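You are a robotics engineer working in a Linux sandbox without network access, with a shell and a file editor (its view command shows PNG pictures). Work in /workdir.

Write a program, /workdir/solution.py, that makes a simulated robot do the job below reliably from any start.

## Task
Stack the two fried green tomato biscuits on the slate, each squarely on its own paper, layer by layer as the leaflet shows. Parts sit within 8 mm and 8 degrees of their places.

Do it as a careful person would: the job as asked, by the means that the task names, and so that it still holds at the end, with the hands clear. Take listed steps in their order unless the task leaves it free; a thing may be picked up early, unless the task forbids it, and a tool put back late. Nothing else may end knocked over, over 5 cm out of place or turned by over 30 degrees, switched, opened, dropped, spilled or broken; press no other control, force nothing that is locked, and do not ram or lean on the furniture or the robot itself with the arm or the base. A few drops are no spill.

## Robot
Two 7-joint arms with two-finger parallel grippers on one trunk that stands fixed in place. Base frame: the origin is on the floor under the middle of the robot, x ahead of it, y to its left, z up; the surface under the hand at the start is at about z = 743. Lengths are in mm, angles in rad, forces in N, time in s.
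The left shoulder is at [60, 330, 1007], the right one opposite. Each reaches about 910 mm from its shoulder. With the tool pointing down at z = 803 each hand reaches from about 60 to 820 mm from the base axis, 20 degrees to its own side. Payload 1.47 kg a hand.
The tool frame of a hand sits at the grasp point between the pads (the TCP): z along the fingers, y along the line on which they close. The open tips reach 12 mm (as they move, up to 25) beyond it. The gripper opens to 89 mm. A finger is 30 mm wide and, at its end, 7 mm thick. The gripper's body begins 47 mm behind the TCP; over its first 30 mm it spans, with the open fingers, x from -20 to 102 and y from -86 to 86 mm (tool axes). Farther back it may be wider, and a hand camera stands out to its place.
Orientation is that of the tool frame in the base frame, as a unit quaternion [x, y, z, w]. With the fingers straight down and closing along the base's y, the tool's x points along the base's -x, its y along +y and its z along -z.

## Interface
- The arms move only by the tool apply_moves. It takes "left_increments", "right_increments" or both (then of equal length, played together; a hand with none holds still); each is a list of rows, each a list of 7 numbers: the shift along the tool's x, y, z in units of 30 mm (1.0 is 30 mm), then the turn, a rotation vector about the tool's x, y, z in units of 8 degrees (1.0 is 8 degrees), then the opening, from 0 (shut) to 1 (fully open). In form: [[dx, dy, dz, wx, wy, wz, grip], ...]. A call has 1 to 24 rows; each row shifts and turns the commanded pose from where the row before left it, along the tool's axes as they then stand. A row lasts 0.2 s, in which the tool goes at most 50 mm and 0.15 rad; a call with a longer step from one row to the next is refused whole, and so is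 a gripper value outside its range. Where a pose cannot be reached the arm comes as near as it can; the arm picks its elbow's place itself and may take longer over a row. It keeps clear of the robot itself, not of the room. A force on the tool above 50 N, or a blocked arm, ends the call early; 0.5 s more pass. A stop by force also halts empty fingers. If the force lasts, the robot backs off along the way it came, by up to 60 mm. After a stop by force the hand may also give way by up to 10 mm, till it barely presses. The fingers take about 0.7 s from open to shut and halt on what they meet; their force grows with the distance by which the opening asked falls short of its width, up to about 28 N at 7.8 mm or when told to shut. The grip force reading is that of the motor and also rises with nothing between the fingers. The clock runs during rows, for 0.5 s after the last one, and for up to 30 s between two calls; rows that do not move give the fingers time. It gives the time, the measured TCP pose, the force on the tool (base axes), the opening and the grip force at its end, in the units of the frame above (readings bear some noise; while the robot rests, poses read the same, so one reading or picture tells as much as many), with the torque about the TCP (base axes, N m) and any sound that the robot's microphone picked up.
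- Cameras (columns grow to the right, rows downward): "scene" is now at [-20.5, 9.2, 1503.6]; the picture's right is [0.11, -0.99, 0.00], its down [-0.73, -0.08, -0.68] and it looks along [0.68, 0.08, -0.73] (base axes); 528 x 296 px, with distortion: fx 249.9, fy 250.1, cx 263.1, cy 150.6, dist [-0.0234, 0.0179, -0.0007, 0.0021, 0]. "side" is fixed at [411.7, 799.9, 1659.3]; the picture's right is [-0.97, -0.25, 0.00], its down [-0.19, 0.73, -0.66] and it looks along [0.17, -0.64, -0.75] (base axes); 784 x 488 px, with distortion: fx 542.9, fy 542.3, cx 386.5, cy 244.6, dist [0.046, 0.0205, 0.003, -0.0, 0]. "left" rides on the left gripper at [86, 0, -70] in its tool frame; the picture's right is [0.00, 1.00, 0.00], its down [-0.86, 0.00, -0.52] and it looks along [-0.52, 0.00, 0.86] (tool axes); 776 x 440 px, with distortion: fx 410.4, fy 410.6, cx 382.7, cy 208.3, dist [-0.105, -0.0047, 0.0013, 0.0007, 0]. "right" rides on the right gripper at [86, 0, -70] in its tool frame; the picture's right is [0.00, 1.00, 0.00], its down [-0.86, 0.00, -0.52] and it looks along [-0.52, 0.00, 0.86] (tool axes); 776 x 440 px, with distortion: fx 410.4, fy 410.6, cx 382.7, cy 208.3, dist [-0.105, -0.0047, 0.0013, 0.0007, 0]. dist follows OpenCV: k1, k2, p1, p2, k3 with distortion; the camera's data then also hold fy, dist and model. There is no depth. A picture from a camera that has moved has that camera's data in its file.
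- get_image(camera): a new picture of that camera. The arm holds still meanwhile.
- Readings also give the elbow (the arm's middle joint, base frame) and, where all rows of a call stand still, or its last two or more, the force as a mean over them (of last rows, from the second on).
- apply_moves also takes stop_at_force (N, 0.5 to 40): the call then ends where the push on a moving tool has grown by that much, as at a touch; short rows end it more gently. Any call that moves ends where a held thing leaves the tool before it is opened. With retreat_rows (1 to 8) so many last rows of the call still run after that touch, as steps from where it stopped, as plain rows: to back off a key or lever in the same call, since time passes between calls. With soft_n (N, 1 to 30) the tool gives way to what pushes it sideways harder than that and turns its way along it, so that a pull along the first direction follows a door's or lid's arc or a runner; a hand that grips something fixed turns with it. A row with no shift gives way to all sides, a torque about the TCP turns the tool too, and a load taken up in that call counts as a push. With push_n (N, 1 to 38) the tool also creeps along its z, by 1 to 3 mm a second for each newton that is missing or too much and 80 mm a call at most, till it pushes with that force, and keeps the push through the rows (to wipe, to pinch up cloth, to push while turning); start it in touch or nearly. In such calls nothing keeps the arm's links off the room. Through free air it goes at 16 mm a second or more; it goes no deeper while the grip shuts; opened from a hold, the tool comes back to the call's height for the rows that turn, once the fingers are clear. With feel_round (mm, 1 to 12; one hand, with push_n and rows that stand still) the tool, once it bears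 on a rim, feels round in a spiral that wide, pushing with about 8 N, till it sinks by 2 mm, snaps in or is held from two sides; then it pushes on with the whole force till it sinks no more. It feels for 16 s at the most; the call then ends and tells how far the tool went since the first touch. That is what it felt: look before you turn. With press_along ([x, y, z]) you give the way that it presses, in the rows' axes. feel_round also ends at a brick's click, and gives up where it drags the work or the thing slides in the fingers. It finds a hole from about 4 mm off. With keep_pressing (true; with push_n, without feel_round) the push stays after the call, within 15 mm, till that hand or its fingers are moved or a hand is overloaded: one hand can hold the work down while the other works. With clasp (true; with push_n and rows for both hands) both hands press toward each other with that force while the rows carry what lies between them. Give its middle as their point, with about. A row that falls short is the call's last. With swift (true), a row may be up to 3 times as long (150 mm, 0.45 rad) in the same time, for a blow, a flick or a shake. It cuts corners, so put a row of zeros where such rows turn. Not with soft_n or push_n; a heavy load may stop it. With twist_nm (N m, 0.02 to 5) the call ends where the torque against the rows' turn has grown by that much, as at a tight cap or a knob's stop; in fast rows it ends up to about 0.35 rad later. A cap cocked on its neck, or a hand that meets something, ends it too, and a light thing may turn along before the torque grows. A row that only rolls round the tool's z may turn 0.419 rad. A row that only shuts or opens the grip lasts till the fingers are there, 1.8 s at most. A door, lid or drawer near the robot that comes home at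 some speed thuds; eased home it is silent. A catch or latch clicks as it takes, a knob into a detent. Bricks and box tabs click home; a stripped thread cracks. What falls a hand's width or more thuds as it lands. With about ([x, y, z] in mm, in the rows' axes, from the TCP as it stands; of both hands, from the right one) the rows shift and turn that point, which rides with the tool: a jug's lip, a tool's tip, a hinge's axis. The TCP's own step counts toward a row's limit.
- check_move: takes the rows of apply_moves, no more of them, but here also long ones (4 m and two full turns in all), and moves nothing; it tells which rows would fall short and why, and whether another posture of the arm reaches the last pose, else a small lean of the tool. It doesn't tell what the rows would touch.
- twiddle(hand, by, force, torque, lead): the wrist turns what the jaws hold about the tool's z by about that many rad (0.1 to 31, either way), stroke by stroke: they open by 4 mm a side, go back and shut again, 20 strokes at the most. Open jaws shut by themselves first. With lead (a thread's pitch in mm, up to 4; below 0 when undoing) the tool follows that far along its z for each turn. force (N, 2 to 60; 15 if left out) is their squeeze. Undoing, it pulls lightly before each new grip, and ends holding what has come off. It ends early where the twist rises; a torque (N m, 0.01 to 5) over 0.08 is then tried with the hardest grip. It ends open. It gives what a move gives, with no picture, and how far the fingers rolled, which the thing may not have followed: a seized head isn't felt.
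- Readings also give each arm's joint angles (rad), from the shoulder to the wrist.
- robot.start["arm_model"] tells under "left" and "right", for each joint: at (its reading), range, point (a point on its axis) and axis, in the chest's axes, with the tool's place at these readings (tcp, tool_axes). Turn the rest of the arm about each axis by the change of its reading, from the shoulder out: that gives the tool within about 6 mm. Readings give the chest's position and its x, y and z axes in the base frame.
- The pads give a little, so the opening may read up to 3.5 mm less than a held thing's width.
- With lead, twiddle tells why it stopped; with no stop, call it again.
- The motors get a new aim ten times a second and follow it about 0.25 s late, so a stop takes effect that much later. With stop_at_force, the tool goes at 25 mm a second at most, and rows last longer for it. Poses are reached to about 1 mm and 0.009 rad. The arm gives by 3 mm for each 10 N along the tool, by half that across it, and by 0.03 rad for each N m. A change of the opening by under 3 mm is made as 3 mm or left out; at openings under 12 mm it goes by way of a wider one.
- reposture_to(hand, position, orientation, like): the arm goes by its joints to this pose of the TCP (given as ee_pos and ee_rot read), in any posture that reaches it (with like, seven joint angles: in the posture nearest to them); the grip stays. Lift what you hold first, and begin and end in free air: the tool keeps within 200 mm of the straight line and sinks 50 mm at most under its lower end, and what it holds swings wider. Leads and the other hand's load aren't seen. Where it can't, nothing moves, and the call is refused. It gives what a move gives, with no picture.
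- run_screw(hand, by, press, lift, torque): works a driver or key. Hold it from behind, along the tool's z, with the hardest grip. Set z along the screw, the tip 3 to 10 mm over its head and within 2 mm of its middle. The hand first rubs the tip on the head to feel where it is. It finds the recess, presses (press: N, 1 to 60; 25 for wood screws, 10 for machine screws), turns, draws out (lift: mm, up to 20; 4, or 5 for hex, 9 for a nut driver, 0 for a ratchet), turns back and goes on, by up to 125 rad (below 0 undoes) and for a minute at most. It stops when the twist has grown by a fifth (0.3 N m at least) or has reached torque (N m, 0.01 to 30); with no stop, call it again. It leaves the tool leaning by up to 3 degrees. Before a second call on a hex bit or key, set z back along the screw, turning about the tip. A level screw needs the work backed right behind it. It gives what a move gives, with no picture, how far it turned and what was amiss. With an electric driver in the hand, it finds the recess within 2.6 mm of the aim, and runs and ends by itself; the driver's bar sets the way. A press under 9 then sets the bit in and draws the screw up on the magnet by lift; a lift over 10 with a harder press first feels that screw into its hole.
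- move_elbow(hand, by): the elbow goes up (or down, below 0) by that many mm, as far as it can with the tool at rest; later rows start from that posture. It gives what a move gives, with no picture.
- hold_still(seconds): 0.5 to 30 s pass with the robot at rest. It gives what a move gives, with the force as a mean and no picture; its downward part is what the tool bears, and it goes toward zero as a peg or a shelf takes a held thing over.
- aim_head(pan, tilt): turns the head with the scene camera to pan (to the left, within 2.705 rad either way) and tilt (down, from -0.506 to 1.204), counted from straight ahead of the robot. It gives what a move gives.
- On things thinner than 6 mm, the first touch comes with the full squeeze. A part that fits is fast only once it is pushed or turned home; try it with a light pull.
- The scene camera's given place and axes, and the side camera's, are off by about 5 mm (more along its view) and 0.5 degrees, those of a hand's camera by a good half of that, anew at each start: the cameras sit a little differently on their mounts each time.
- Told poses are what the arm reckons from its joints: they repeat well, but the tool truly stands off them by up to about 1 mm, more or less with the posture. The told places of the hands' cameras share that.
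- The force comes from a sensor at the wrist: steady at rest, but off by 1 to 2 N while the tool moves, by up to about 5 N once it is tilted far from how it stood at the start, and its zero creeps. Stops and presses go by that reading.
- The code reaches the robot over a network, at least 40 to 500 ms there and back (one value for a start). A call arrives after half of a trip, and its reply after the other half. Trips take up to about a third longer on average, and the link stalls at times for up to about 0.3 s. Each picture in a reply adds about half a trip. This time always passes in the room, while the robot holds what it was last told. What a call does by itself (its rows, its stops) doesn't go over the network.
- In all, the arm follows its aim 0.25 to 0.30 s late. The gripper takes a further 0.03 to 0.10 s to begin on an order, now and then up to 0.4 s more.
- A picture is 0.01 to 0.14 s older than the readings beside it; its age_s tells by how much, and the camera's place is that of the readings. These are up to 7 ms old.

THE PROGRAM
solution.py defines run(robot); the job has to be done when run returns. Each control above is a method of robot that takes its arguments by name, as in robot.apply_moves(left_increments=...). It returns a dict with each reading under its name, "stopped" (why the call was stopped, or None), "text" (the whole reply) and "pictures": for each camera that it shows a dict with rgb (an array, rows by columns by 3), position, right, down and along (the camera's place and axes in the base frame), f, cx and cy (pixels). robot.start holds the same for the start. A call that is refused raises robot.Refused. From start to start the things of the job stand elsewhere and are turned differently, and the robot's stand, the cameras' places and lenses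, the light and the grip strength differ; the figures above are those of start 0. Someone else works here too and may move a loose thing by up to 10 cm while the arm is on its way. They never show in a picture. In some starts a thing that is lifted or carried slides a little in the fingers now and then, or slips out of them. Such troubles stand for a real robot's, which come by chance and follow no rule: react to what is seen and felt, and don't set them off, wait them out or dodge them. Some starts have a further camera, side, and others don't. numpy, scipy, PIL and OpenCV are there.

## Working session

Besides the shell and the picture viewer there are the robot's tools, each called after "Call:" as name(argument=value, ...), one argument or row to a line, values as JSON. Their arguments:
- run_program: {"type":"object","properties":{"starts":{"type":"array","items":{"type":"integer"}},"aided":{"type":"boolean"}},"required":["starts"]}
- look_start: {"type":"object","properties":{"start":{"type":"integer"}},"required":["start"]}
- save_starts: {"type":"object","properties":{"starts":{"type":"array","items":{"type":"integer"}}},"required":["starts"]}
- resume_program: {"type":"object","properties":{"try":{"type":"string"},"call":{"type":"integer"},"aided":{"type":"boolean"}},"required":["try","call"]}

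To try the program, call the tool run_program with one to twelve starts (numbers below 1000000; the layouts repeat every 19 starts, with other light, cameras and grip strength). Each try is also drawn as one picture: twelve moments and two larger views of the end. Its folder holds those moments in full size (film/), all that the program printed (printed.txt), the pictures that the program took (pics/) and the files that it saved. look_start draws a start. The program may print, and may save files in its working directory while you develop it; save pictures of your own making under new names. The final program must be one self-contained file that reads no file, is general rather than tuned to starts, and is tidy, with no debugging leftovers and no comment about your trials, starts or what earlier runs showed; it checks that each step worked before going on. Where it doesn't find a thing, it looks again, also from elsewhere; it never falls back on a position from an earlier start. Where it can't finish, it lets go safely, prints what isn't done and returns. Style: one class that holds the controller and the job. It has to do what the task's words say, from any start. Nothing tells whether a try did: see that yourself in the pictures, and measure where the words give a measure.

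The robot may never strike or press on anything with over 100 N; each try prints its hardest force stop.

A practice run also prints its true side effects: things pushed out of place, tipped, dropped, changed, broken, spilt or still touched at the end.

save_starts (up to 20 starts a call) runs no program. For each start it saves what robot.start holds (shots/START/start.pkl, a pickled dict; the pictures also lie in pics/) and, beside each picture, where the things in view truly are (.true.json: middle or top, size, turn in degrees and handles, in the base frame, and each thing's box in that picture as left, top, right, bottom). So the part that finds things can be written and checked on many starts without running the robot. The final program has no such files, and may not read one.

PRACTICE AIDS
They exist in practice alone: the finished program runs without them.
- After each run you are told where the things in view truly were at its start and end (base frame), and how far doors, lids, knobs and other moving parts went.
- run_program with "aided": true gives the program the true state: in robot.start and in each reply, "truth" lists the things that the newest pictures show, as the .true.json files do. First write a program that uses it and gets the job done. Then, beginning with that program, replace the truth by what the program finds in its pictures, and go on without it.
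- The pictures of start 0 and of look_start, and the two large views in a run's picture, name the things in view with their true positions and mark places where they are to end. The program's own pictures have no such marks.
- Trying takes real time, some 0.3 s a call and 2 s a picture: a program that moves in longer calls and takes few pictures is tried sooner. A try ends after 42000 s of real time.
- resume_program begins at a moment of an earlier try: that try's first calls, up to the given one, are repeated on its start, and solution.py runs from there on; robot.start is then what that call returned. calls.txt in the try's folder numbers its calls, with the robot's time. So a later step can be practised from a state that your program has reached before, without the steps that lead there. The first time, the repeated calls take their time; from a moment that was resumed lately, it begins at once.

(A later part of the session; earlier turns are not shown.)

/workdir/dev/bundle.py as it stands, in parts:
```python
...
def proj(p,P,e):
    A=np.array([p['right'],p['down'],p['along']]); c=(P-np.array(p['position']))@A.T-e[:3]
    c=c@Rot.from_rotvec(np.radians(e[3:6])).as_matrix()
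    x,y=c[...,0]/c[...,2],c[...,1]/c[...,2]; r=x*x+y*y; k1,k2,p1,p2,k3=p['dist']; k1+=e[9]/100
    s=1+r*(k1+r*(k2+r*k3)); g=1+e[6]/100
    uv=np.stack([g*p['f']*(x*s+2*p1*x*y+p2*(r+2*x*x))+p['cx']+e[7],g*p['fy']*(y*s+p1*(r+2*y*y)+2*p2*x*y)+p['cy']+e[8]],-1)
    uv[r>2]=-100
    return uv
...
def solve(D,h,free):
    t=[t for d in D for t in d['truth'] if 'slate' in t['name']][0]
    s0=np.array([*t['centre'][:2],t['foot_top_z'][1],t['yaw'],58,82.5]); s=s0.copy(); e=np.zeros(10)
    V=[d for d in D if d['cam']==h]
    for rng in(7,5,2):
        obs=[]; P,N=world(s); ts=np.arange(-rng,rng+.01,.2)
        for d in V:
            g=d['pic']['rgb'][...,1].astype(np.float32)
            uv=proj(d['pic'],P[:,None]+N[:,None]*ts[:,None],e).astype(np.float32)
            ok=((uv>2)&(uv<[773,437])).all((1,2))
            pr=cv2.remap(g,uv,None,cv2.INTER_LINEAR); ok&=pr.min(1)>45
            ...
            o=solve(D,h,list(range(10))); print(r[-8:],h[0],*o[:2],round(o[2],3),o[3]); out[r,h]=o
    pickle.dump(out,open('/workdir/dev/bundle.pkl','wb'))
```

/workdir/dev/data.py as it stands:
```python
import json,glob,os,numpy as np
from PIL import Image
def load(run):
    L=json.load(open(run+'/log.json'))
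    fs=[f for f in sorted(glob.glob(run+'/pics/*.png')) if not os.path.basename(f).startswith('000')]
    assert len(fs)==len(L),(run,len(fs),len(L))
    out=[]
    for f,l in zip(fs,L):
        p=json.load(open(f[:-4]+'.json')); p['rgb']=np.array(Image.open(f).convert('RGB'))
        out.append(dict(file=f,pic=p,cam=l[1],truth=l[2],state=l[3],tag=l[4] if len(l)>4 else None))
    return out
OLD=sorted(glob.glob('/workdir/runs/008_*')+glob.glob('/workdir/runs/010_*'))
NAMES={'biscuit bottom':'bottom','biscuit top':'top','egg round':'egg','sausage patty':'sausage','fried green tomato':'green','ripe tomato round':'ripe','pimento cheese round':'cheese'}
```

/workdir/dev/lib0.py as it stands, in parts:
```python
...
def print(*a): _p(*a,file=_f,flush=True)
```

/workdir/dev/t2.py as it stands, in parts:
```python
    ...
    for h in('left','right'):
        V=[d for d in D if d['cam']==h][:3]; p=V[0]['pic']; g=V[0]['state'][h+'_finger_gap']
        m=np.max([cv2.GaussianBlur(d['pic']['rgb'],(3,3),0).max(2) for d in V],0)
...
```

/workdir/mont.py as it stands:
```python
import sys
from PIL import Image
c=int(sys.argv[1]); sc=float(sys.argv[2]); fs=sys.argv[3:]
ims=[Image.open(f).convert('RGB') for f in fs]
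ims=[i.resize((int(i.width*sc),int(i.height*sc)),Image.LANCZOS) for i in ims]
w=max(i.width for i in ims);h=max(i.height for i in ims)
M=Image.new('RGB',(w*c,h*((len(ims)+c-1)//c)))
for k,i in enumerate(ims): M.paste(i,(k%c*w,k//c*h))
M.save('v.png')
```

```bash
cd /workdir && cat > dev/t3.py <<'E'
import sys; sys.path.insert(0,'/workdir/dev')
from bundle import *
for r in OLD[3:9]:
    D=load(r)
    for h in('left','right'):
        A=[]
        for d in D:
            if d['cam']!=h: continue
            R=Rot.from_quat(d['state'][h+'_ee_rot']); p=np.array(d['state'][h+'_ee_pos'])
            A.append([*R.inv().apply(d['pic']['position']-p),*(d['pic']['position']-p-R.apply([86,0,-70])),*R.inv().apply(d['pic']['along'])*100])
        print(r[-8:],h[0],np.mean(A,0),np.std(A,0))
for s in range(8):
  S=pickle.load(open(f'shots/{s}/start.pkl','rb')); 
  print([Rot.from_quat(S[h+'_ee_rot']).inv().apply(np.array(S['pictures'][h]['position'])-S[h+'_ee_pos']) for h in('left','right')])
E
python dev/t3.py
```

```text
start100 l [ 86.07   0.33 -68.72   0.57  -0.48  -1.07 -51.86   0.01  85.51] [0.27 0.33 0.27 0.28 0.37 0.29 0.07 0.09 0.04]
start100 r [ 85.91  -0.35 -70.05  -0.2    0.28  -0.01 -51.82  -0.08  85.53] [0.37 0.5  0.37 0.33 0.49 0.45 0.1  0.1  0.06]
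start101 l [ 86.06   0.3  -68.77   0.55  -0.45  -1.03 -51.75   0.1   85.57] [0.39 0.38 0.31 0.33 0.43 0.36 0.1  0.11 0.06]
start101 r [ 85.85  -0.59 -70.    -0.27   0.48  -0.08 -51.81   0.03  85.53] [0.4  0.29 0.26 0.36 0.35 0.34 0.09 0.1  0.06]
start104 l [ 86.1    0.27 -68.89   0.51  -0.39  -0.91 -51.74  -0.03  85.57] [0.35 0.32 0.33 0.42 0.35 0.31 0.09 0.07 0.05]
start104 r [ 85.91  -0.46 -69.97  -0.22   0.39  -0.08 -51.75  -0.07  85.57] [0.24 0.38 0.29 0.35 0.33 0.26 0.1  0.1  0.06]
start109 l [ 86.07   0.31 -68.7    0.58  -0.53  -1.09 -51.74   0.04  85.58] [0.19 0.38 0.28 0.24 0.34 0.28 0.09 0.07 0.05]
start109 r [ 85.88  -0.72 -70.2   -0.38   0.62   0.11 -51.74   0.02  85.58] [0.28 0.45 0.29 0.28 0.42 0.37 0.09 0.1  0.05]
start110 l [ 86.07   0.29 -68.87   0.46  -0.46  -0.94 -51.62   0.19  85.64] [0.38 0.49 0.43 0.36 0.54 0.45 0.11 0.12 0.07]
start110 r [ 85.92  -0.48 -69.96  -0.16   0.43  -0.08 -51.77   0.19  85.56] [0.38 0.38 0.49 0.39 0.35 0.52 0.12 0.09 0.07]
start112 l [ 86.08   0.52 -68.75   0.45  -0.69  -1.04 -51.71  -0.05  85.59] [0.46 0.36 0.27 0.46 0.38 0.34 0.09 0.09 0.05]
start112 r [ 85.82  -0.48 -70.04  -0.26   0.43  -0.05 -51.67  -0.06  85.61] [0.38 0.3  0.24 0.32 0.33 0.3  0.07 0.09 0.04]
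[array([ 86.2,   0.3, -68.8]), array([ 85.8,  -0.7, -70.2])]
[array([ 86.1,   0.1, -68.8]), array([ 86.2 ,  -0.47, -70.  ])]
[array([ 86.3,   0.5, -68.8]), array([ 85.7,  -0.3, -70.2])]
[array([ 86.2 ,   0.54, -68.7 ]), array([ 85.7 ,  -0.84, -70.  ])]
[array([ 86.1 ,   0.03, -68.8 ]), array([ 86.2,  -0.6, -70. ])]
[array([ 86.14,   0.1 , -68.93]), array([ 85.9,  -0.5, -70. ])]
[array([ 86. ,   0.3, -68.9]), array([ 86.1,  -0.5, -70.3])]
[array([ 86.06,   0.5 , -68.77]), array([ 85.9,  -0.3, -70.1])]
```

```bash
cd /workdir && cat > dev/t4.py <<'E'
import sys; sys.path.insert(0,'/workdir/dev')
from bundle import *
out=pickle.load(open('/workdir/dev/bundle.pkl','rb'))
crops={k:[] for k in NAMES.values()}
u,v=np.meshgrid(np.arange(-36,36,.75),np.arange(-36,36,.75))
for r in OLD:
    for d in load(r):
        if d['cam'] not in('left','right'): continue
        for t in d['truth']:
            if t['name'] not in NAMES: continue
            if any(q['name'] in NAMES and q['centre'][2]>t['centre'][2]+5 and np.hypot(*np.subtract(q['centre'][:2],t['centre'][:2]))<40 for q in d['truth']): continue
            P=np.stack([t['centre'][0]-v,t['centre'][1]-u,u*0+t['foot_top_z'][1]],-1)
            uv=proj(d['pic'],P,out[r,d['cam']][1]).astype(np.float32)-.5
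            im=cv2.remap(d['pic']['rgb'],uv,None,cv2.INTER_LINEAR)
            if (im.max(2)[np.hypot(u,v)<22]<40).mean()>.02: continue
            crops[NAMES[t['name']]].append(im)
rng=np.random.default_rng(0); rows=[]
for k,c in crops.items():
    print(k,len(c)); c=sorted(c,key=lambda i:i[30:66,30:66].mean()); idx=np.linspace(0,len(c)-1,16).astype(int)
    rows.append(np.hstack([c[i] for i in idx]))
Image.fromarray(np.vstack(rows)).save('v.png')
E
python dev/t4.py
```

```text
bottom 318
top 282
egg 201
sausage 140
green 311
ripe 206
cheese 217
```

View /workdir/v.png

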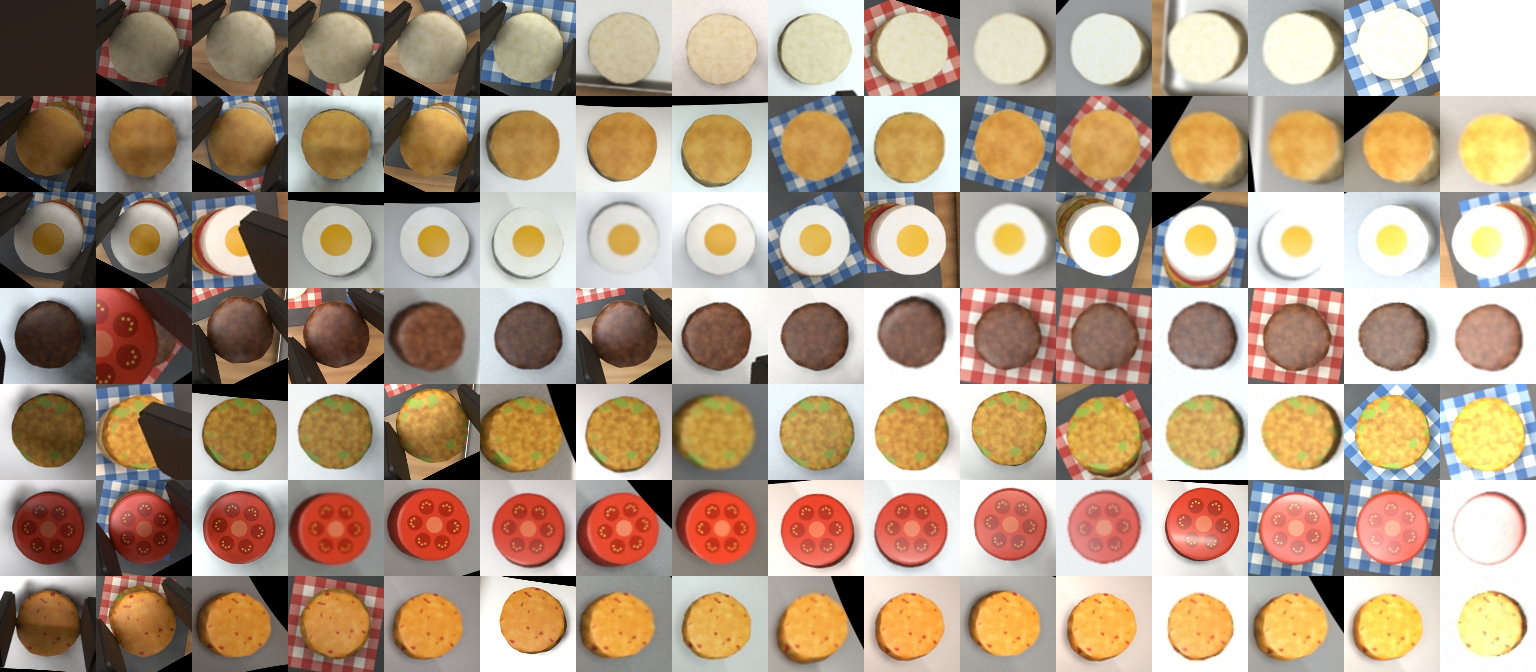

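```bash
cd /workdir && cat > dev/t5.py <<'E'
import sys; sys.path.insert(0,'/workdir/dev')
from bundle import *
A=[]
for r in OLD:
    D=load(r)
    s=[(d['pic']['rgb'].min(2)>248).mean() for d in D]
    print(r[-8:],' '.join('%d'%(100*x) for x in s))
    A+=[(x,d['file']) for x,d in zip(s,D)]
A.sort(reverse=True); os.system('python mont.py 3 0.6 '+' '.join(f for _,f in A[:9])); print(A[:9])
E
python dev/t5.py
```

```text
8_start1 7 8 0 0 0 0 2 10 0 1 0 0 1 12 0 0 0 0 0 0 0 0 0 0 0 0 0 0 0 0 0 0 0 0 0 0 0 0 0 0 0 0 0 2 2 0 0 0 0 0 0 0 0 6 0 0 2 0 10 1 0 0 0 0
_start12 7 4 1 6 4 2 4 3 0 2 0 0 1 1 0 0 0 0 3 0 0 0 0 0 0 0 1 9 0 0 0 0 0 0 0 0 4 0 5 0 0 0 5 0 0 0 1 0 4 0 0 0 2 1 0 0 0 4
_start22 0 0 1 8 9 3 2 0 0 0 0 0 0 0 0 0 0 14 4 4 3 2 2 0 1 1 4 13 2 0 0 0 9 9 0 1 1 1 3 0 0 0 2 2 0 5 0 0 0 1 0 1 1 4 0 0 0 1
start100 0 0 0 11 14 14 0 0 0 0 0 0 0 0 0 0 0 17 27 9 2 14 20 34 5 0 1 16 24 14 13 18 19 16 1 0 7 0 0 0 0 0 14 9 5 3 12 0 0 0 0 0 0 0 0 0 0 0
start101 0 0 0 9 10 3 0 0 0 0 0 0 0 0 0 0 0 0 0 0 3 11 3 3 0 13 13 0 0 0 9 11 0 0 0 14 12 0 0 0 0 0 0 0 0 12 5 2 3 1 0 0 0 0 0 0 0 0 0 0 0
start104 6 2 1 8 5 1 6 14 2 1 0 0 3 0 0 0 0 2 10 0 0 0 2 3 0 0 0 0 13 0 0 0 0 3 0 0 0 11 7 0 0 0 6 2 0 0 1 8 5 1 2 1 13 2 1 0 0 8
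start109 8 1 0 2 10 0 0 3 1 0 0 1 0 0 0 2 0 0 0 0 0 0 0 0 0 0 0 0 0 0 7 0 0 0 0 0 0 0 0 0 0 0 0 0 0 3 3 0 2 1 0 7 0 2 0 0 4 0 0 0 0
start110 8 0 0 0 0 0 0 0 0 0 0 1 0 0 0 0 0 4 5 0 0 4 18 12 3 0 0 6 9 0 0 1 15 4 0 0 0 0 5 0 0 0 0 0 0 2 1 0 6 0 0 1 2 0 1 0 0 0
start112 0 0 0 7 10 0 1 0 0 0 0 0 0 0 0 0 0 0 0 0 0 5 0 0 0 7 0 0 0 0 13 4 0 0 0 8 4 0 0 0 0 0 0 0 0 3 2 3 0 0 0 0 0 0 0 0 0 0 0 0 1
_start95 6 0 0 9 12 4 7 0 0 0 0 0 0 3 1 0 0 17 17 5 3 1 15 20 3 0 6 16 17 0 0 0 21 12 0 0 1 0 0 0 0 1 3 6 2 3 2 0 8 0 0 0 0 0 2 0 0 5
_start99 2 2 0 8 8 2 0 0 0 0 0 0 11 0 0 0 0 8 5 0 0 0 3 6 0 0 0 15 11 0 0 0 14 10 0 0 0 5 3 0 0 0 7 4 1 0 0 10 4 0 0 0 8 0 1 0 0 0
[(np.float64(0.3426487816307404), '/workdir/runs/010_start100/pics/089_right.png'), (np.float64(0.2701060215557638), '/workdir/runs/010_start100/pics/068_right.png'), (np.float64(0.24986234770384255), '/workdir/runs/010_start100/pics/109_right.png'), (np.float64(0.2104293580131209), '/workdir/runs/010_start95/pics/128_right.png'), (np.float64(0.2039802014995314), '/workdir/runs/010_start100/pics/087_right.png'), (np.float64(0.2005681818181818), '/workdir/runs/010_start95/pics/090_right.png'), (np.float64(0.1989837160262418), '/workdir/runs/010_start100/pics/127_right.png'), (np.float64(0.1887535145267104), '/workdir/runs/010_start110/pics/086_right.png'), (np.float64(0.18032743673851923), '/workdir/runs/010_start100/pics/124_right.png')]
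```

View /workdir/v.png

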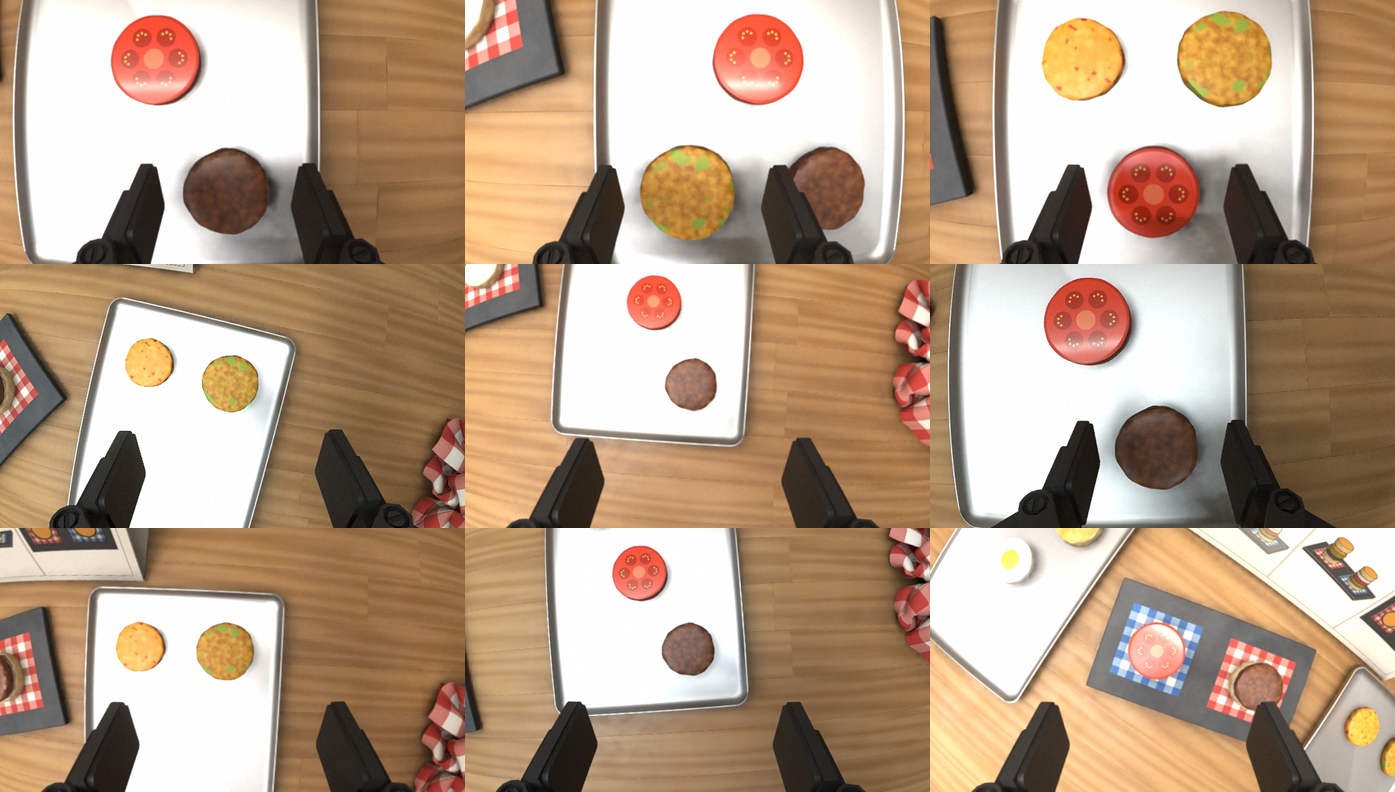

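```bash
cd /workdir && cat > dev/vis.py <<'E'
from types import SimpleNamespace

import cv2
import numpy as np
from scipy import ndimage
from scipy.spatial.transform import Rotation

DIAMETER = dict(bottom=54, top=54, egg=54, sausage=52, green=57, ripe=55, cheese=50)
THICKNESS = dict(bottom=14, top=20, egg=12, sausage=13, green=14, ripe=11, cheese=11)
SLATE = SimpleNamespace(half=np.array([120.0, 65.0]), height=11.0, paper=41.1, spacing=58.0)
PAN = SimpleNamespace(half=np.array([140.0, 100.0]), height=13.0, floor=4.0, rim=6.0)
UP = np.array([0.0, 0.0, 1.0])
MOUNT = np.array([86.0, 0.0, -70.0])

def direction(angle):
    return np.stack([np.cos(angle), np.sin(angle), np.zeros_like(angle)], -1)

def fingertip(gap):
    return np.sqrt(55.0 ** 2 - (gap / 2 - 9) ** 2) - 28.75

def project(view, points):
    local = (points - view.eye) @ view.axes.T
    x, y = np.moveaxis(local[..., :2] / np.maximum(local[..., 2:], 1), -1, 0)
    k1, k2, p1, p2, k3 = view.dist
    r2 = np.minimum(x * x + y * y, 2.0)
    gain = 1 + r2 * (k1 + r2 * (k2 + r2 * k3))
    bent = np.stack([x * gain + 2 * p1 * x * y + p2 * (r2 + 2 * x * x),
                     y * gain + 2 * p2 * x * y + p1 * (r2 + 2 * y * y)], -1)
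    return (bent * view.focal + view.middle).astype(np.float32)

def make_view(picture, eye, tcp, turn, gap):
    view = SimpleNamespace(
        rgb=picture["rgb"].astype(np.float32), eye=eye,
        axes=np.array([picture[k] for k in ("right", "down", "along")], float),
        focal=np.array([picture["f"], picture.get("fy", picture["f"])]),
        middle=np.array([picture["cx"], picture["cy"]]) - 0.5,
        dist=np.array(picture.get("dist", np.zeros(5)), float),
        clear=np.ones(picture["rgb"].shape[:2], np.uint8))
    for side in (-1, 1):
        for start, end, half, inner, outer in ((0, 30, 15.5, -0.3, 9), (28, 62, 18, -0.3, 26)):
            box = [(x, side * (gap / 2 + y), fingertip(gap) - z) for x in (-half, half) for y in (inner, outer) for z in (start, end)]
            hide(view, tcp + turn.apply(box))
    return view

def hide(view, points):
    cv2.fillConvexPoly(view.clear, cv2.convexHull(project(view, points).round().astype(np.int32)), 0)

def sample(view, points):
    pixels = project(view, points)
    return (cv2.remap(view.rgb, pixels, None, cv2.INTER_LINEAR, borderMode=cv2.BORDER_REPLICATE),
            cv2.remap(view.clear, pixels, None, cv2.INTER_NEAREST) > 0)

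def plan_view(view, z, step):
    half = 1.1 * (view.eye[2] - z)
    ticks = np.arange(-half, half, step)
    x, y = np.meshgrid(view.eye[0] + ticks, view.eye[1] + ticks)
    grid = np.stack([x, y, np.full_like(x, z)], -1)
    return (grid, *sample(view, grid))

def opponent(rgb):
    r, g, b = np.moveaxis(np.log(rgb + 25), -1, 0)
    return np.stack([(r + g + b) / 3, 2 * (r - g), 1.5 * ((r + g) / 2 - b)], -1)

def silhouette(view, points, normals, depth):
    facing = ((view.eye - points) * normals).sum(-1) > 0
    return points - np.outer(facing * depth, UP)

def profiles(view, points, normals, reach):
    step = (view.eye[2] - points[:, 2].mean()) / view.focal[0] / 2
    offsets = np.arange(-reach, reach, step)
    rgb, seen = sample(view, points[:, None] + normals[:, None] * offsets[:, None])
    return offsets, rgb, seen

def slope(values):
    return ndimage.gaussian_filter1d(values, 2.0, axis=1, order=1, mode="nearest") * 5

def snap(offsets, strength, seen, jacobian, least):
    seen = ndimage.minimum_filter1d(seen, 5, axis=1)
    peaks = seen & (strength > least) & (strength == ndimage.maximum_filter1d(strength, 3, axis=1))
    merit = np.where(peaks, np.sqrt(np.clip(strength / least, 0, 9)), 0)
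    change = np.zeros(jacobian.shape[1])
    rows = np.arange(len(merit))
    for width in (4.0, 3.0, 2.0, 1.5, 1.0, 1.0):
        miss = offsets - (jacobian @ change)[:, None]
        weight = merit * np.exp(-0.5 * (miss / width) ** 2)
        best = weight.argmax(1)
        weighted = jacobian.T * weight[rows, best]
        change = np.linalg.solve(weighted @ jacobian + 0.3 * np.eye(len(change)), weighted @ offsets[best])
    visible = seen[rows, np.abs(miss).argmin(1)]
    found = (peaks & (np.abs(miss) < 1.2)).any(1) & visible
    return change, found, visible

def round_things(view, z):
    step = 1.25
    grid, rgb, seen = plan_view(view, z, step)
    colour = cv2.GaussianBlur(opponent(rgb), (0, 0), 0.8)
    gx, gy = (cv2.Scharr(colour, -1, dx, 1 - dx) / 32 for dx in (1, 0))
    weight = ndimage.minimum_filter(seen, 3) / ((gx * gx + gy * gy).sum(-1) + 0.015 ** 2)
    cos2, sin2 = (gx * gx - gy * gy).sum(-1) * weight, (2 * gx * gy).sum(-1) * weight
    x, y = np.meshgrid(*[np.arange(-32, 33) * step] * 2)
    radii = np.arange(23.0, 37.0, 1.25)
    scores = []
    for radius in radii:
        ring = np.exp(-0.5 * (np.hypot(x, y) - radius) ** 2)
        ring = ring / ring.sum() * np.exp(2j * np.arctan2(y, x))
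        scores.append(cv2.filter2D(cos2, -1, ring.real) + cv2.filter2D(sin2, -1, ring.imag))
    best = np.max(scores, 0)
    peaks = (best > 0.35) & (best == ndimage.maximum_filter(best, 19))
    return list(zip(grid[peaks], radii[np.argmax(scores, 0)[peaks]], best[peaks]))

def fit_disc(view, top, radius, depth):
    normals = direction(np.radians(np.arange(0, 360, 4.0)))
    tangents = np.cross(UP, normals)
    jacobian = np.c_[normals[:, :2], np.ones(len(normals))]
    for reach in (6, 4):
        rim = silhouette(view, top + radius * normals, normals, depth)
        offsets, rgb, seen = profiles(view, rim, normals, reach)
        aside = 2.5 * (offsets[1] - offsets[0]) * tangents
        before, after = (opponent(profiles(view, rim + side * aside, normals, reach)[1]) for side in (-1, 1))
        across = np.linalg.norm(slope((before + opponent(rgb) + after) / 3), axis=-1)
        along = np.linalg.norm(ndimage.gaussian_filter1d(after - before, 2.0, axis=1), axis=-1)
        change, found, visible = snap(offsets, across * (along < 0.6 * across), seen, jacobian, 0.03)
        top = view.eye + (top + [*change[:2], 0] - view.eye) * radius / (radius + change[2])
    return top, found.sum() / max(visible.sum(), 1), visible.mean()
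E
cat > dev/views.py <<'E'
import sys; sys.path.insert(0,'/workdir/dev')
from data import *; from vis import *; import pickle
np.set_printoptions(precision=2,suppress=True,linewidth=170)
def calib(V,h):
    p=V[0]['pic']; g=V[0]['state'][h+'_finger_gap']
    m=np.max([cv2.GaussianBlur(d['pic']['rgb'],(3,3),0).max(2) for d in V],0)
    thr=(np.percentile(m,5)+np.median(m))/2
    dark=cv2.morphologyEx((m<thr).astype(np.uint8),cv2.MORPH_OPEN,np.ones((3,3)))
    n,lab,st,cen=cv2.connectedComponentsWithStats(dark); big=sorted(np.argsort(-st[1:,4])[:2]+1,key=lambda k:cen[k,0])
    K=np.array([[p['f'],0,p['cx']-.5],[0,p['fy'],p['cy']-.5],[0,0,1]])
    F=[cv2.undistortPoints(np.argwhere(lab==k)[:,None,::-1].astype(float),K,np.array(p['dist'])).reshape(-1,2) for k in big]
    ul,ur=F[0][:,0].max(),F[1][:,0].min(); v=(F[0][:,1].min()+F[1][:,1].min())/2
    depth=g/(ur-ul); A=np.array([[0,1,0],[-.8557,0,-.5174],[-.5174,0,.8557]])
    c=A@[14,0,11.5]-[(ul+ur)/2*depth,v*(depth-13),depth-13]; mount=c@A
    told=np.mean([Rotation.from_quat(d['state'][h+'_ee_rot']).inv().apply(np.array(d['pic']['position'])-d['state'][h+'_ee_pos']) for d in V],0)
    px=np.concatenate([d['pic']['rgb'][::4,::4].reshape(-1,3) for d in V]).astype(float)
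    w=px[(px[:,0]>1.4*px[:,2])&(px[:,0]>90)&(px[:,0]<250)&(px[:,1]>1.15*px[:,2])]
    return mount-told,np.median(w/w[:,1:2],0)
def views(runs):
    for r in runs:
        D=load(r)
        for h in('left','right'):
            V=[d for d in D if d['cam']==h]; sh,wood=calib(V[:3],h)
            zt=[t for d in D for t in d['truth'] if 'slate' in t['name']][0]['foot_top_z'][0]
            for d in V:
                R=Rotation.from_quat(d['state'][h+'_ee_rot']); p=np.array(d['state'][h+'_ee_pos'])
                v=make_view(d['pic'],d['pic']['position']+R.apply(sh),p,R,d['state'][h+'_finger_gap'])
                v.file=d['file'][14:]; v.truth=d['truth']; v.zt=zt; v.tcp=p; v.gap=d['state'][h+'_finger_gap']; v.wood=wood
                v.parts=[(NAMES[t['name']],np.array([*t['centre'][:2],t['foot_top_z'][1]])) for t in d['truth'] if t['name'] in NAMES and not any(q['name'] in NAMES and q['centre'][2]>t['centre'][2]+5 and np.hypot(*np.subtract(q['centre'][:2],t['centre'][:2]))<40 for q in d['truth'])]
                yield v
E
cat > dev/t6.py <<'E'
from views import *
import collections,time
S=collections.defaultdict(list); ims=[]; W=set()
for v in views(OLD):
    W.add(tuple(v.wood.round(2)))
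    if len(ims)<6 and 'start95' in v.file and v.eye[2]<1100: ims.append((v.rgb+(1-v.clear)[...,None]*[0,50,0]).clip(0,255).astype(np.uint8)[200:])
    for k,t in v.parts:
        f,q,vis=fit_disc(v,t+np.random.uniform(-2,2,3),DIAMETER[k]/2,THICKNESS[k]-3)
        if vis<.75: continue
        d=v.eye[2]-t[2]; ob=np.hypot(*(v.eye-t)[:2])/d
        cat='held' if d<112 and v.gap<60 else 'near' if d<170 else 'mid' if d<290 else 'far'
        X=v.eye+(f-v.eye)*d/(v.eye[2]-f[2])
        S[k,cat,'obl' if ob>.5 else ''].append([*(f-t),np.hypot(*(X-t)[:2]),DIAMETER[k]*d/(v.eye[2]-f[2]),q])
for k in sorted(S):
    a=np.array(S[k]); print(k,len(a),'dz',np.percentile(a[:,2],[2,50,98]),'xy',np.percentile(a[:,3],[50,100]),'D',np.median(a[:,4]).round(1),'q',np.percentile(a[:,5],[0,10,50]))
print(np.min(list(W),0),np.median(list(W),0),np.max(list(W),0))
Image.fromarray(np.vstack([np.hstack(ims[i:i+2]) for i in range(0,6,2)])).save('/workdir/v.png')
E
cd dev && time python t6.py
```

```text
Traceback (most recent call last):
  File "/workdir/dev/t6.py", line 8, in <module>
    f,q,vis=fit_disc(v,t+np.random.uniform(-2,2,3),DIAMETER[k]/2,THICKNESS[k]-3)
            ~~~~~~~~^^^^^^^^^^^^^^^^^^^^^^^^^^^^^^^^^^^^^^^^^^^^^^^^^^^^^^^^^^^^
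  File "/workdir/dev/vis.py", line 118, in fit_disc
    aside = 2.5 * (offsets[1] - offsets[0]) * tangents
                   ~~~~~~~^^^
IndexError: index 1 is out of bounds for axis 0 with size 1

real	0m19.250s
user	0m18.922s
sys	0m0.274s
```

View /workdir/v.png

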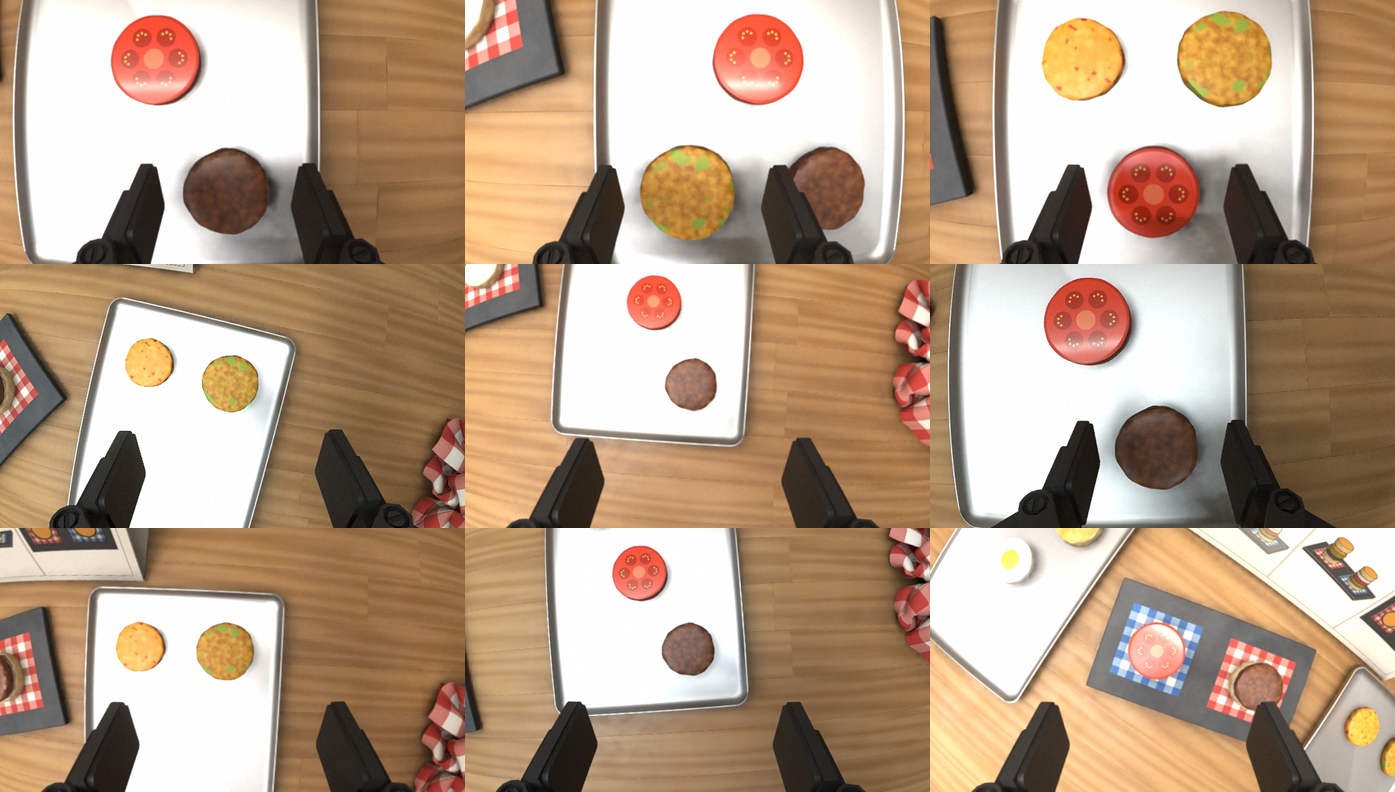

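```bash
cd /workdir/dev && sed -i 's/^    return change, found, visible/    return np.clip(change, offsets[0], offsets[-1]), found, visible/' vis.py && time python t6.py
```

```text
Traceback (most recent call last):
  File "/workdir/dev/t6.py", line 8, in <module>
    f,q,vis=fit_disc(v,t+np.random.uniform(-2,2,3),DIAMETER[k]/2,THICKNESS[k]-3)
            ~~~~~~~~^^^^^^^^^^^^^^^^^^^^^^^^^^^^^^^^^^^^^^^^^^^^^^^^^^^^^^^^^^^^
  File "/workdir/dev/vis.py", line 118, in fit_disc
    aside = 2.5 * (offsets[1] - offsets[0]) * tangents
                   ~~~~~~~^^^
IndexError: index 1 is out of bounds for axis 0 with size 1

real	0m19.063s
user	0m18.882s
sys	0m0.243s
```

View /workdir/v.png

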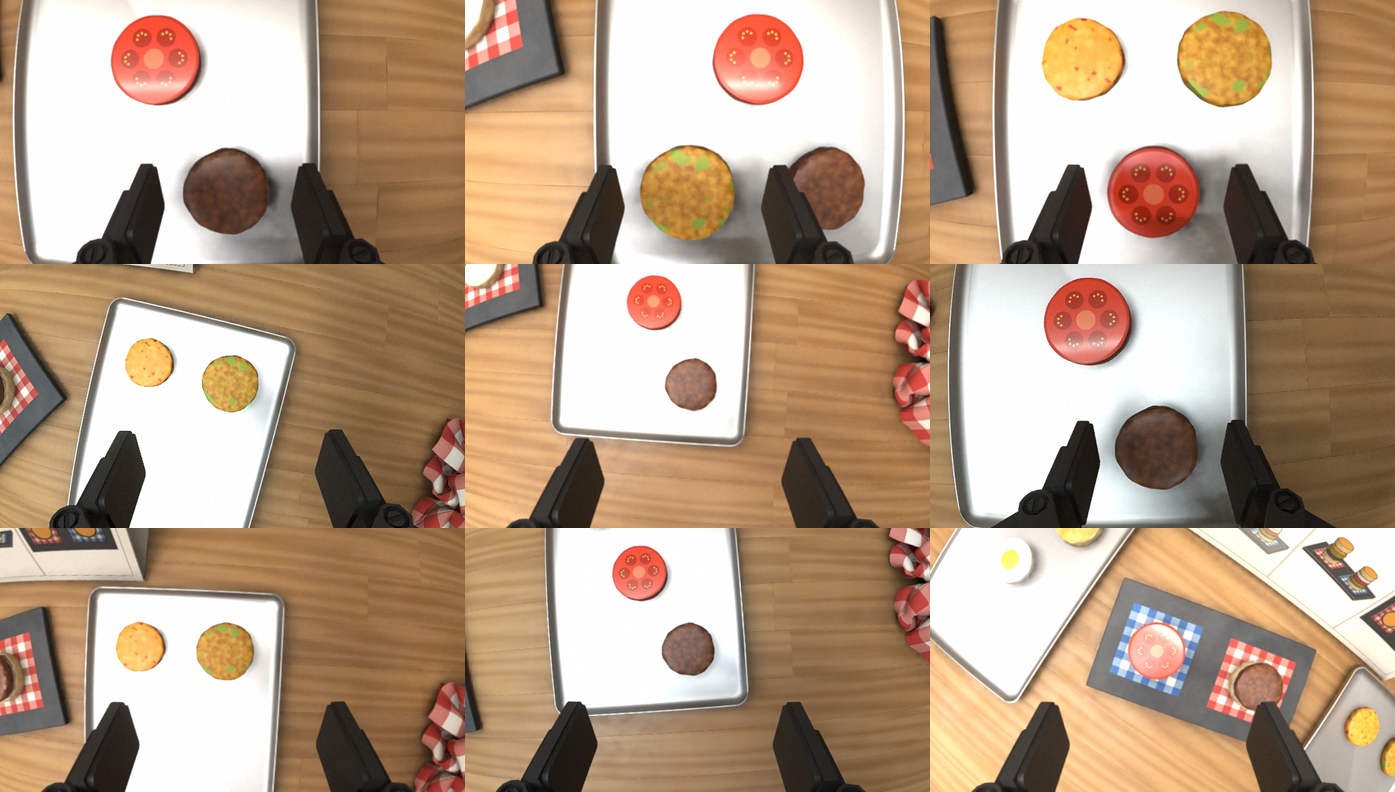

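```bash
cd /workdir/dev && python - <<'E'
from views import *
for v in views(OLD):
    for k,t in v.parts:
        if not 40<v.eye[2]-t[2]<600: print(v.file,k,t,v.eye)
E
```

```text
010_start112/pics/033_left.png bottom [ -7131.   4877. -59990.] [670.64 -54.71 946.05]
010_start112/pics/035_left.png bottom [ -7131.   4877. -59990.] [636.79 -31.96 992.46]
010_start112/pics/038_left.png bottom [ -7131.   4877. -59990.] [634.1  208.28 897.56]
010_start112/pics/045_left.png bottom [ -7131.   4877. -59990.] [670.94 -55.21 947.75]
010_start112/pics/048_left.png bottom [ -7131.   4877. -59990.] [728.12 -88.99 894.06]
010_start112/pics/054_left.png bottom [ -7131.   4877. -59990.] [695.53 -69.5  992.76]
010_start112/pics/056_left.png bottom [ -7131.   4877. -59990.] [593.49 212.18 992.46]
010_start112/pics/059_left.png bottom [ -7131.   4877. -59990.] [737.52 -73.04 901.95]
010_start112/pics/066_left.png bottom [ -7131.   4877. -59990.] [557.76 -32.5  948.76]
010_start112/pics/068_left.png bottom [ -7131.   4877. -59990.] [616.   -72.41 892.95]
010_start112/pics/074_left.png bottom [ -7131.   4877. -59990.] [582.18 -50.51 993.45]
010_start112/pics/159_left.png bottom [ -7131.   4877. -59990.] [677.73 249.29 990.85]
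010_start112/pics/161_left.png bottom [ -7131.   4877. -59990.] [716.11 246.49 895.06]
010_start112/pics/168_left.png bottom [ -7131.   4877. -59990.] [559.68 -32.42 987.55]
010_start112/pics/171_left.png bottom [ -7131.   4877. -59990.] [615.2  -73.29 932.36]
010_start112/pics/176_left.png bottom [ -7131.   4877. -59990.] [ 582.08  -50.6  1031.66]
010_start112/pics/199_left.png bottom [ -7131.   4877. -59990.] [757.62 288.   992.66]
010_start112/pics/201_left.png bottom [ -7131.   4877. -59990.] [799.03 283.08 901.85]
010_start112/pics/208_left.png bottom [ -7131.   4877. -59990.] [671.33 -55.53 998.15]
010_start112/pics/210_left.png bottom [ -7131.   4877. -59990.] [730.14 -90.3  946.06]
010_start112/pics/215_left.png bottom [ -7131.   4877. -59990.] [ 694.62  -69.39 1045.46]
010_start112/pics/217_left.png bottom [ -7131.   4877. -59990.] [753.8  198.36 991.25]
010_start112/pics/220_left.png bottom [ -7131.   4877. -59990.] [792.73 199.18 902.55]
010_start112/pics/226_left.png bottom [ -7131.   4877. -59990.] [557.78 -32.11 999.45]
010_start112/pics/228_left.png bottom [ -7131.   4877. -59990.] [615.3  -73.49 946.06]
010_start112/pics/234_left.png bottom [ -7131.   4877. -59990.] [ 582.37  -49.9  1043.96]
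010_start112/pics/078_right.png bottom [ -7131.   4877. -59990.] [ 563.4  -209.92  989.92]
010_start112/pics/080_right.png bottom [ -7131.   4877. -59990.] [ 603.48 -212.25  892.72]
010_start112/pics/088_right.png bottom [ -7131.   4877. -59990.] [555.6  -62.86 960.62]
010_start112/pics/091_right.png bottom [ -7131.   4877. -59990.] [617.   -28.86 904.02]
010_start112/pics/097_right.png bottom [ -7131.   4877. -59990.] [ 582.    -49.96 1004.73]
010_start112/pics/099_right.png bottom [ -7131.   4877. -59990.] [ 557.48 -294.07  990.41]
010_start112/pics/101_right.png bottom [ -7131.   4877. -59990.] [ 596.48 -296.75  893.02]
010_start112/pics/109_right.png bottom [ -7131.   4877. -59990.] [666.02 -78.39 959.92]
010_start112/pics/111_right.png bottom [ -7131.   4877. -59990.] [730.22 -52.09 906.32]
010_start112/pics/117_right.png bottom [ -7131.   4877. -59990.] [ 695.31  -67.79 1004.02]
010_start112/pics/119_right.png bottom [ -7131.   4877. -59990.] [ 639.06 -257.15  989.62]
010_start112/pics/121_right.png bottom [ -7131.   4877. -59990.] [ 680.08 -260.45  890.52]
010_start112/pics/128_right.png bottom [ -7131.   4877. -59990.] [555.4  -62.37 973.21]
010_start112/pics/131_right.png bottom [ -7131.   4877. -59990.] [617.6  -28.86 918.62]
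010_start112/pics/136_right.png bottom [ -7131.   4877. -59990.] [ 582.5   -47.26 1017.92]
010_start112/pics/139_right.png bottom [ -7131.   4877. -59990.] [ 716.8  -304.78  990.22]
010_start112/pics/141_right.png bottom [ -7131.   4877. -59990.] [ 755.28 -309.05  894.21]
010_start112/pics/148_right.png bottom [ -7131.   4877. -59990.] [666.01 -78.89 972.62]
010_start112/pics/150_right.png bottom [ -7131.   4877. -59990.] [730.81 -51.39 917.42]
010_start112/pics/156_right.png bottom [ -7131.   4877. -59990.] [ 695.22  -67.79 1017.22]
010_start112/pics/180_right.png bottom [ -7131.   4877. -59990.] [ 723.85 -222.55  989.21]
010_start112/pics/182_right.png bottom [ -7131.   4877. -59990.] [ 762.28 -223.04  891.72]
010_start112/pics/187_right.png bottom [ -7131.   4877. -59990.] [ 763.58 -223.05  880.21]
010_start112/pics/189_right.png bottom [ -7131.   4877. -59990.] [731.62 -51.79 932.62]
010_start112/pics/195_right.png bottom [ -7131.   4877. -59990.] [ 694.82  -68.59 1031.82]
```

```bash
cd /workdir/dev && sed -i "s/for t in d\['truth'\] if t\['name'\] in NAMES and not/for t in d['truth'] if t['name'] in NAMES and t['centre'][2]>600 and not/" views.py && time python t6.py
```

```text
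('bottom', 'far', '') 34 dz [-19.08  -2.     3.03] xy [1.34 3.07] D 53.7 q [0.81 0.93 1.  ]
('bottom', 'far', 'obl') 30 dz [-29.41  -3.1    2.96] xy [1.65 5.06] D 53.5 q [0.5  0.88 1.  ]
('bottom', 'held', '') 5 dz [-4.07 -2.36 -2.25] xy [0.67 1.1 ] D 52.9 q [1. 1. 1.]
('bottom', 'mid', '') 87 dz [-14.85  -2.74   0.05] xy [0.99 4.07] D 53.3 q [0.36 0.86 1.  ]
('bottom', 'mid', 'obl') 26 dz [-12.87  -1.84   3.78] xy [1.96 5.11] D 53.5 q [0.7  0.82 0.93]
('bottom', 'near', '') 64 dz [-4.89 -2.64 -1.29] xy [0.82 1.85] D 52.9 q [0.86 0.98 1.  ]
('bottom', 'near', 'obl') 11 dz [-5.71 -2.33 -0.97] xy [1.71 3.08] D 53.1 q [0.71 0.95 0.99]
('cheese', 'far', '') 17 dz [-22.34 -12.66 -10.33] xy [1.25 5.01] D 48.3 q [0.98 1.   1.  ]
('cheese', 'far', 'obl') 22 dz [-22.57 -16.16 -12.68] xy [1.84 3.37] D 47.8 q [0.97 0.99 1.  ]
('cheese', 'mid', '') 55 dz [-12.3   -6.54  14.51] xy [1.15 3.  ] D 48.7 q [0.87 0.93 1.  ]
('cheese', 'mid', 'obl') 69 dz [-42.79  -8.56  -5.46] xy [1.78 5.61] D 48.2 q [0.7  0.93 1.  ]
('cheese', 'near', '') 45 dz [-7.41 -4.93 -2.69] xy [1.07 2.27] D 48.2 q [0.96 0.99 1.  ]
('cheese', 'near', 'obl') 7 dz [-28.75  -5.97  -2.53] xy [2.96 4.24] D 48.2 q [0.76 0.8  0.99]
('egg', 'far', '') 19 dz [-26.61  -8.26   3.7 ] xy [1.5  3.21] D 52.8 q [0.48 0.74 0.97]
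('egg', 'far', 'obl') 19 dz [-39.   -11.16  -3.34] xy [1.38 4.25] D 52.4 q [0.53 0.73 0.91]
('egg', 'held', '') 2 dz [-4.35 -4.05 -3.75] xy [1.11 1.28] D 52.1 q [1. 1. 1.]
('egg', 'mid', '') 65 dz [-15.96  -4.29   4.65] xy [1.03 2.2 ] D 53.0 q [0.48 0.95 0.99]
('egg', 'mid', 'obl') 32 dz [-32.37  -7.19  -1.03] xy [1.43 4.29] D 52.3 q [0.5  0.64 0.93]
('egg', 'near', '') 46 dz [-9.11 -4.84 -2.97] xy [0.71 2.45] D 52.0 q [0.97 0.99 1.  ]
('egg', 'near', 'obl') 8 dz [-9.15 -3.6  -1.72] xy [1.76 3.5 ] D 52.6 q [0.96 0.98 1.  ]
('green', 'far', '') 34 dz [-21.65 -16.87  -8.69] xy [1.53 3.16] D 54.4 q [0.94 0.97 1.  ]
('green', 'far', 'obl') 29 dz [-40.52 -19.62 -13.63] xy [1.96 4.14] D 54.1 q [0.72 0.96 0.99]
('green', 'mid', '') 91 dz [-12.02  -6.73  -3.59] xy [0.89 3.82] D 55.4 q [0.65 0.97 1.  ]
('green', 'mid', 'obl') 56 dz [-12.58  -9.05  -3.04] xy [1.8  3.24] D 54.7 q [0.47 0.96 0.99]
('green', 'near', '') 78 dz [-8.25 -6.03 -3.37] xy [1.26 3.65] D 54.4 q [0.97 0.99 1.  ]
('green', 'near', 'obl') 5 dz [-5.81 -5.57 -4.52] xy [1.73 2.13] D 54.8 q [0.97 0.97 1.  ]
('ripe', 'far', '') 24 dz [-20.48  -8.4   -3.8 ] xy [1.45 4.95] D 53.8 q [0.93 1.   1.  ]
('ripe', 'far', 'obl') 16 dz [-25.55  -8.84  -4.93] xy [1.84 3.87] D 53.7 q [0.78 1.   1.  ]
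('ripe', 'mid', '') 59 dz [-13.73  -5.04  -0.31] xy [1.05 3.74] D 53.8 q [0.57 0.97 1.  ]
('ripe', 'mid', 'obl') 37 dz [-31.16  -4.25  -0.2 ] xy [1.35 3.27] D 54.0 q [0.8  0.82 0.99]
('ripe', 'near', '') 55 dz [-8.43 -4.   -0.49] xy [0.8  3.31] D 53.4 q [0.95 0.99 1.  ]
('ripe', 'near', 'obl') 2 dz [-1.92 -1.26 -0.59] xy [1.55 1.69] D 54.5 q [1. 1. 1.]
('sausage', 'far', '') 16 dz [-22.21 -15.88 -11.  ] xy [1.22 3.04] D 49.8 q [0.93 0.97 1.  ]
('sausage', 'far', 'obl') 14 dz [-26.3  -21.88 -17.3 ] xy [1.82 3.66] D 49.1 q [0.92 0.95 0.98]
('sausage', 'mid', '') 54 dz [-15.36  -7.71  -3.52] xy [1.05 3.55] D 50.3 q [0.58 0.93 0.99]
('sausage', 'mid', 'obl') 13 dz [-19.25 -12.11  -1.76] xy [2.48 3.86] D 49.3 q [0.76 0.91 0.96]
('sausage', 'near', '') 33 dz [-8.4  -6.53 -3.69] xy [1.08 2.11] D 49.4 q [0.97 0.99 1.  ]
('sausage', 'near', 'obl') 4 dz [-8.47 -8.05 -6.77] xy [1.64 2.  ] D 49.4 q [0.93 0.93 0.95]
('top', 'far', '') 25 dz [-24.01 -19.5  -15.07] xy [1.46 2.68] D 51.2 q [0.96 0.98 1.  ]
('top', 'far', 'obl') 33 dz [-44.15 -22.01 -16.06] xy [3.14 7.43] D 50.9 q [0.69 0.98 0.99]
('top', 'held', '') 26 dz [-8.83 -7.82 -5.59] xy [2.02 3.02] D 50.3 q [0.96 0.99 0.99]
('top', 'mid', '') 79 dz [-19.25 -11.37  -7.54] xy [1.16 3.3 ] D 51.4 q [0.76 0.96 1.  ]
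('top', 'mid', 'obl') 52 dz [-41.78 -14.59  -9.34] xy [3.17 7.11] D 50.9 q [0.54 0.95 0.99]
('top', 'near', '') 61 dz [-10.98  -8.54  -6.72] xy [1.96 3.23] D 50.7 q [0.93 0.99 1.  ]
('top', 'near', 'obl') 6 dz [-10.48  -8.75  -7.88] xy [2.77 4.19] D 50.7 q [0.97 0.97 0.98]
[1.2  1.   0.65] [1.29 1.   0.68] [1.38 1.   0.72]
real	0m25.562s
user	0m25.485s
sys	0m0.189s
```

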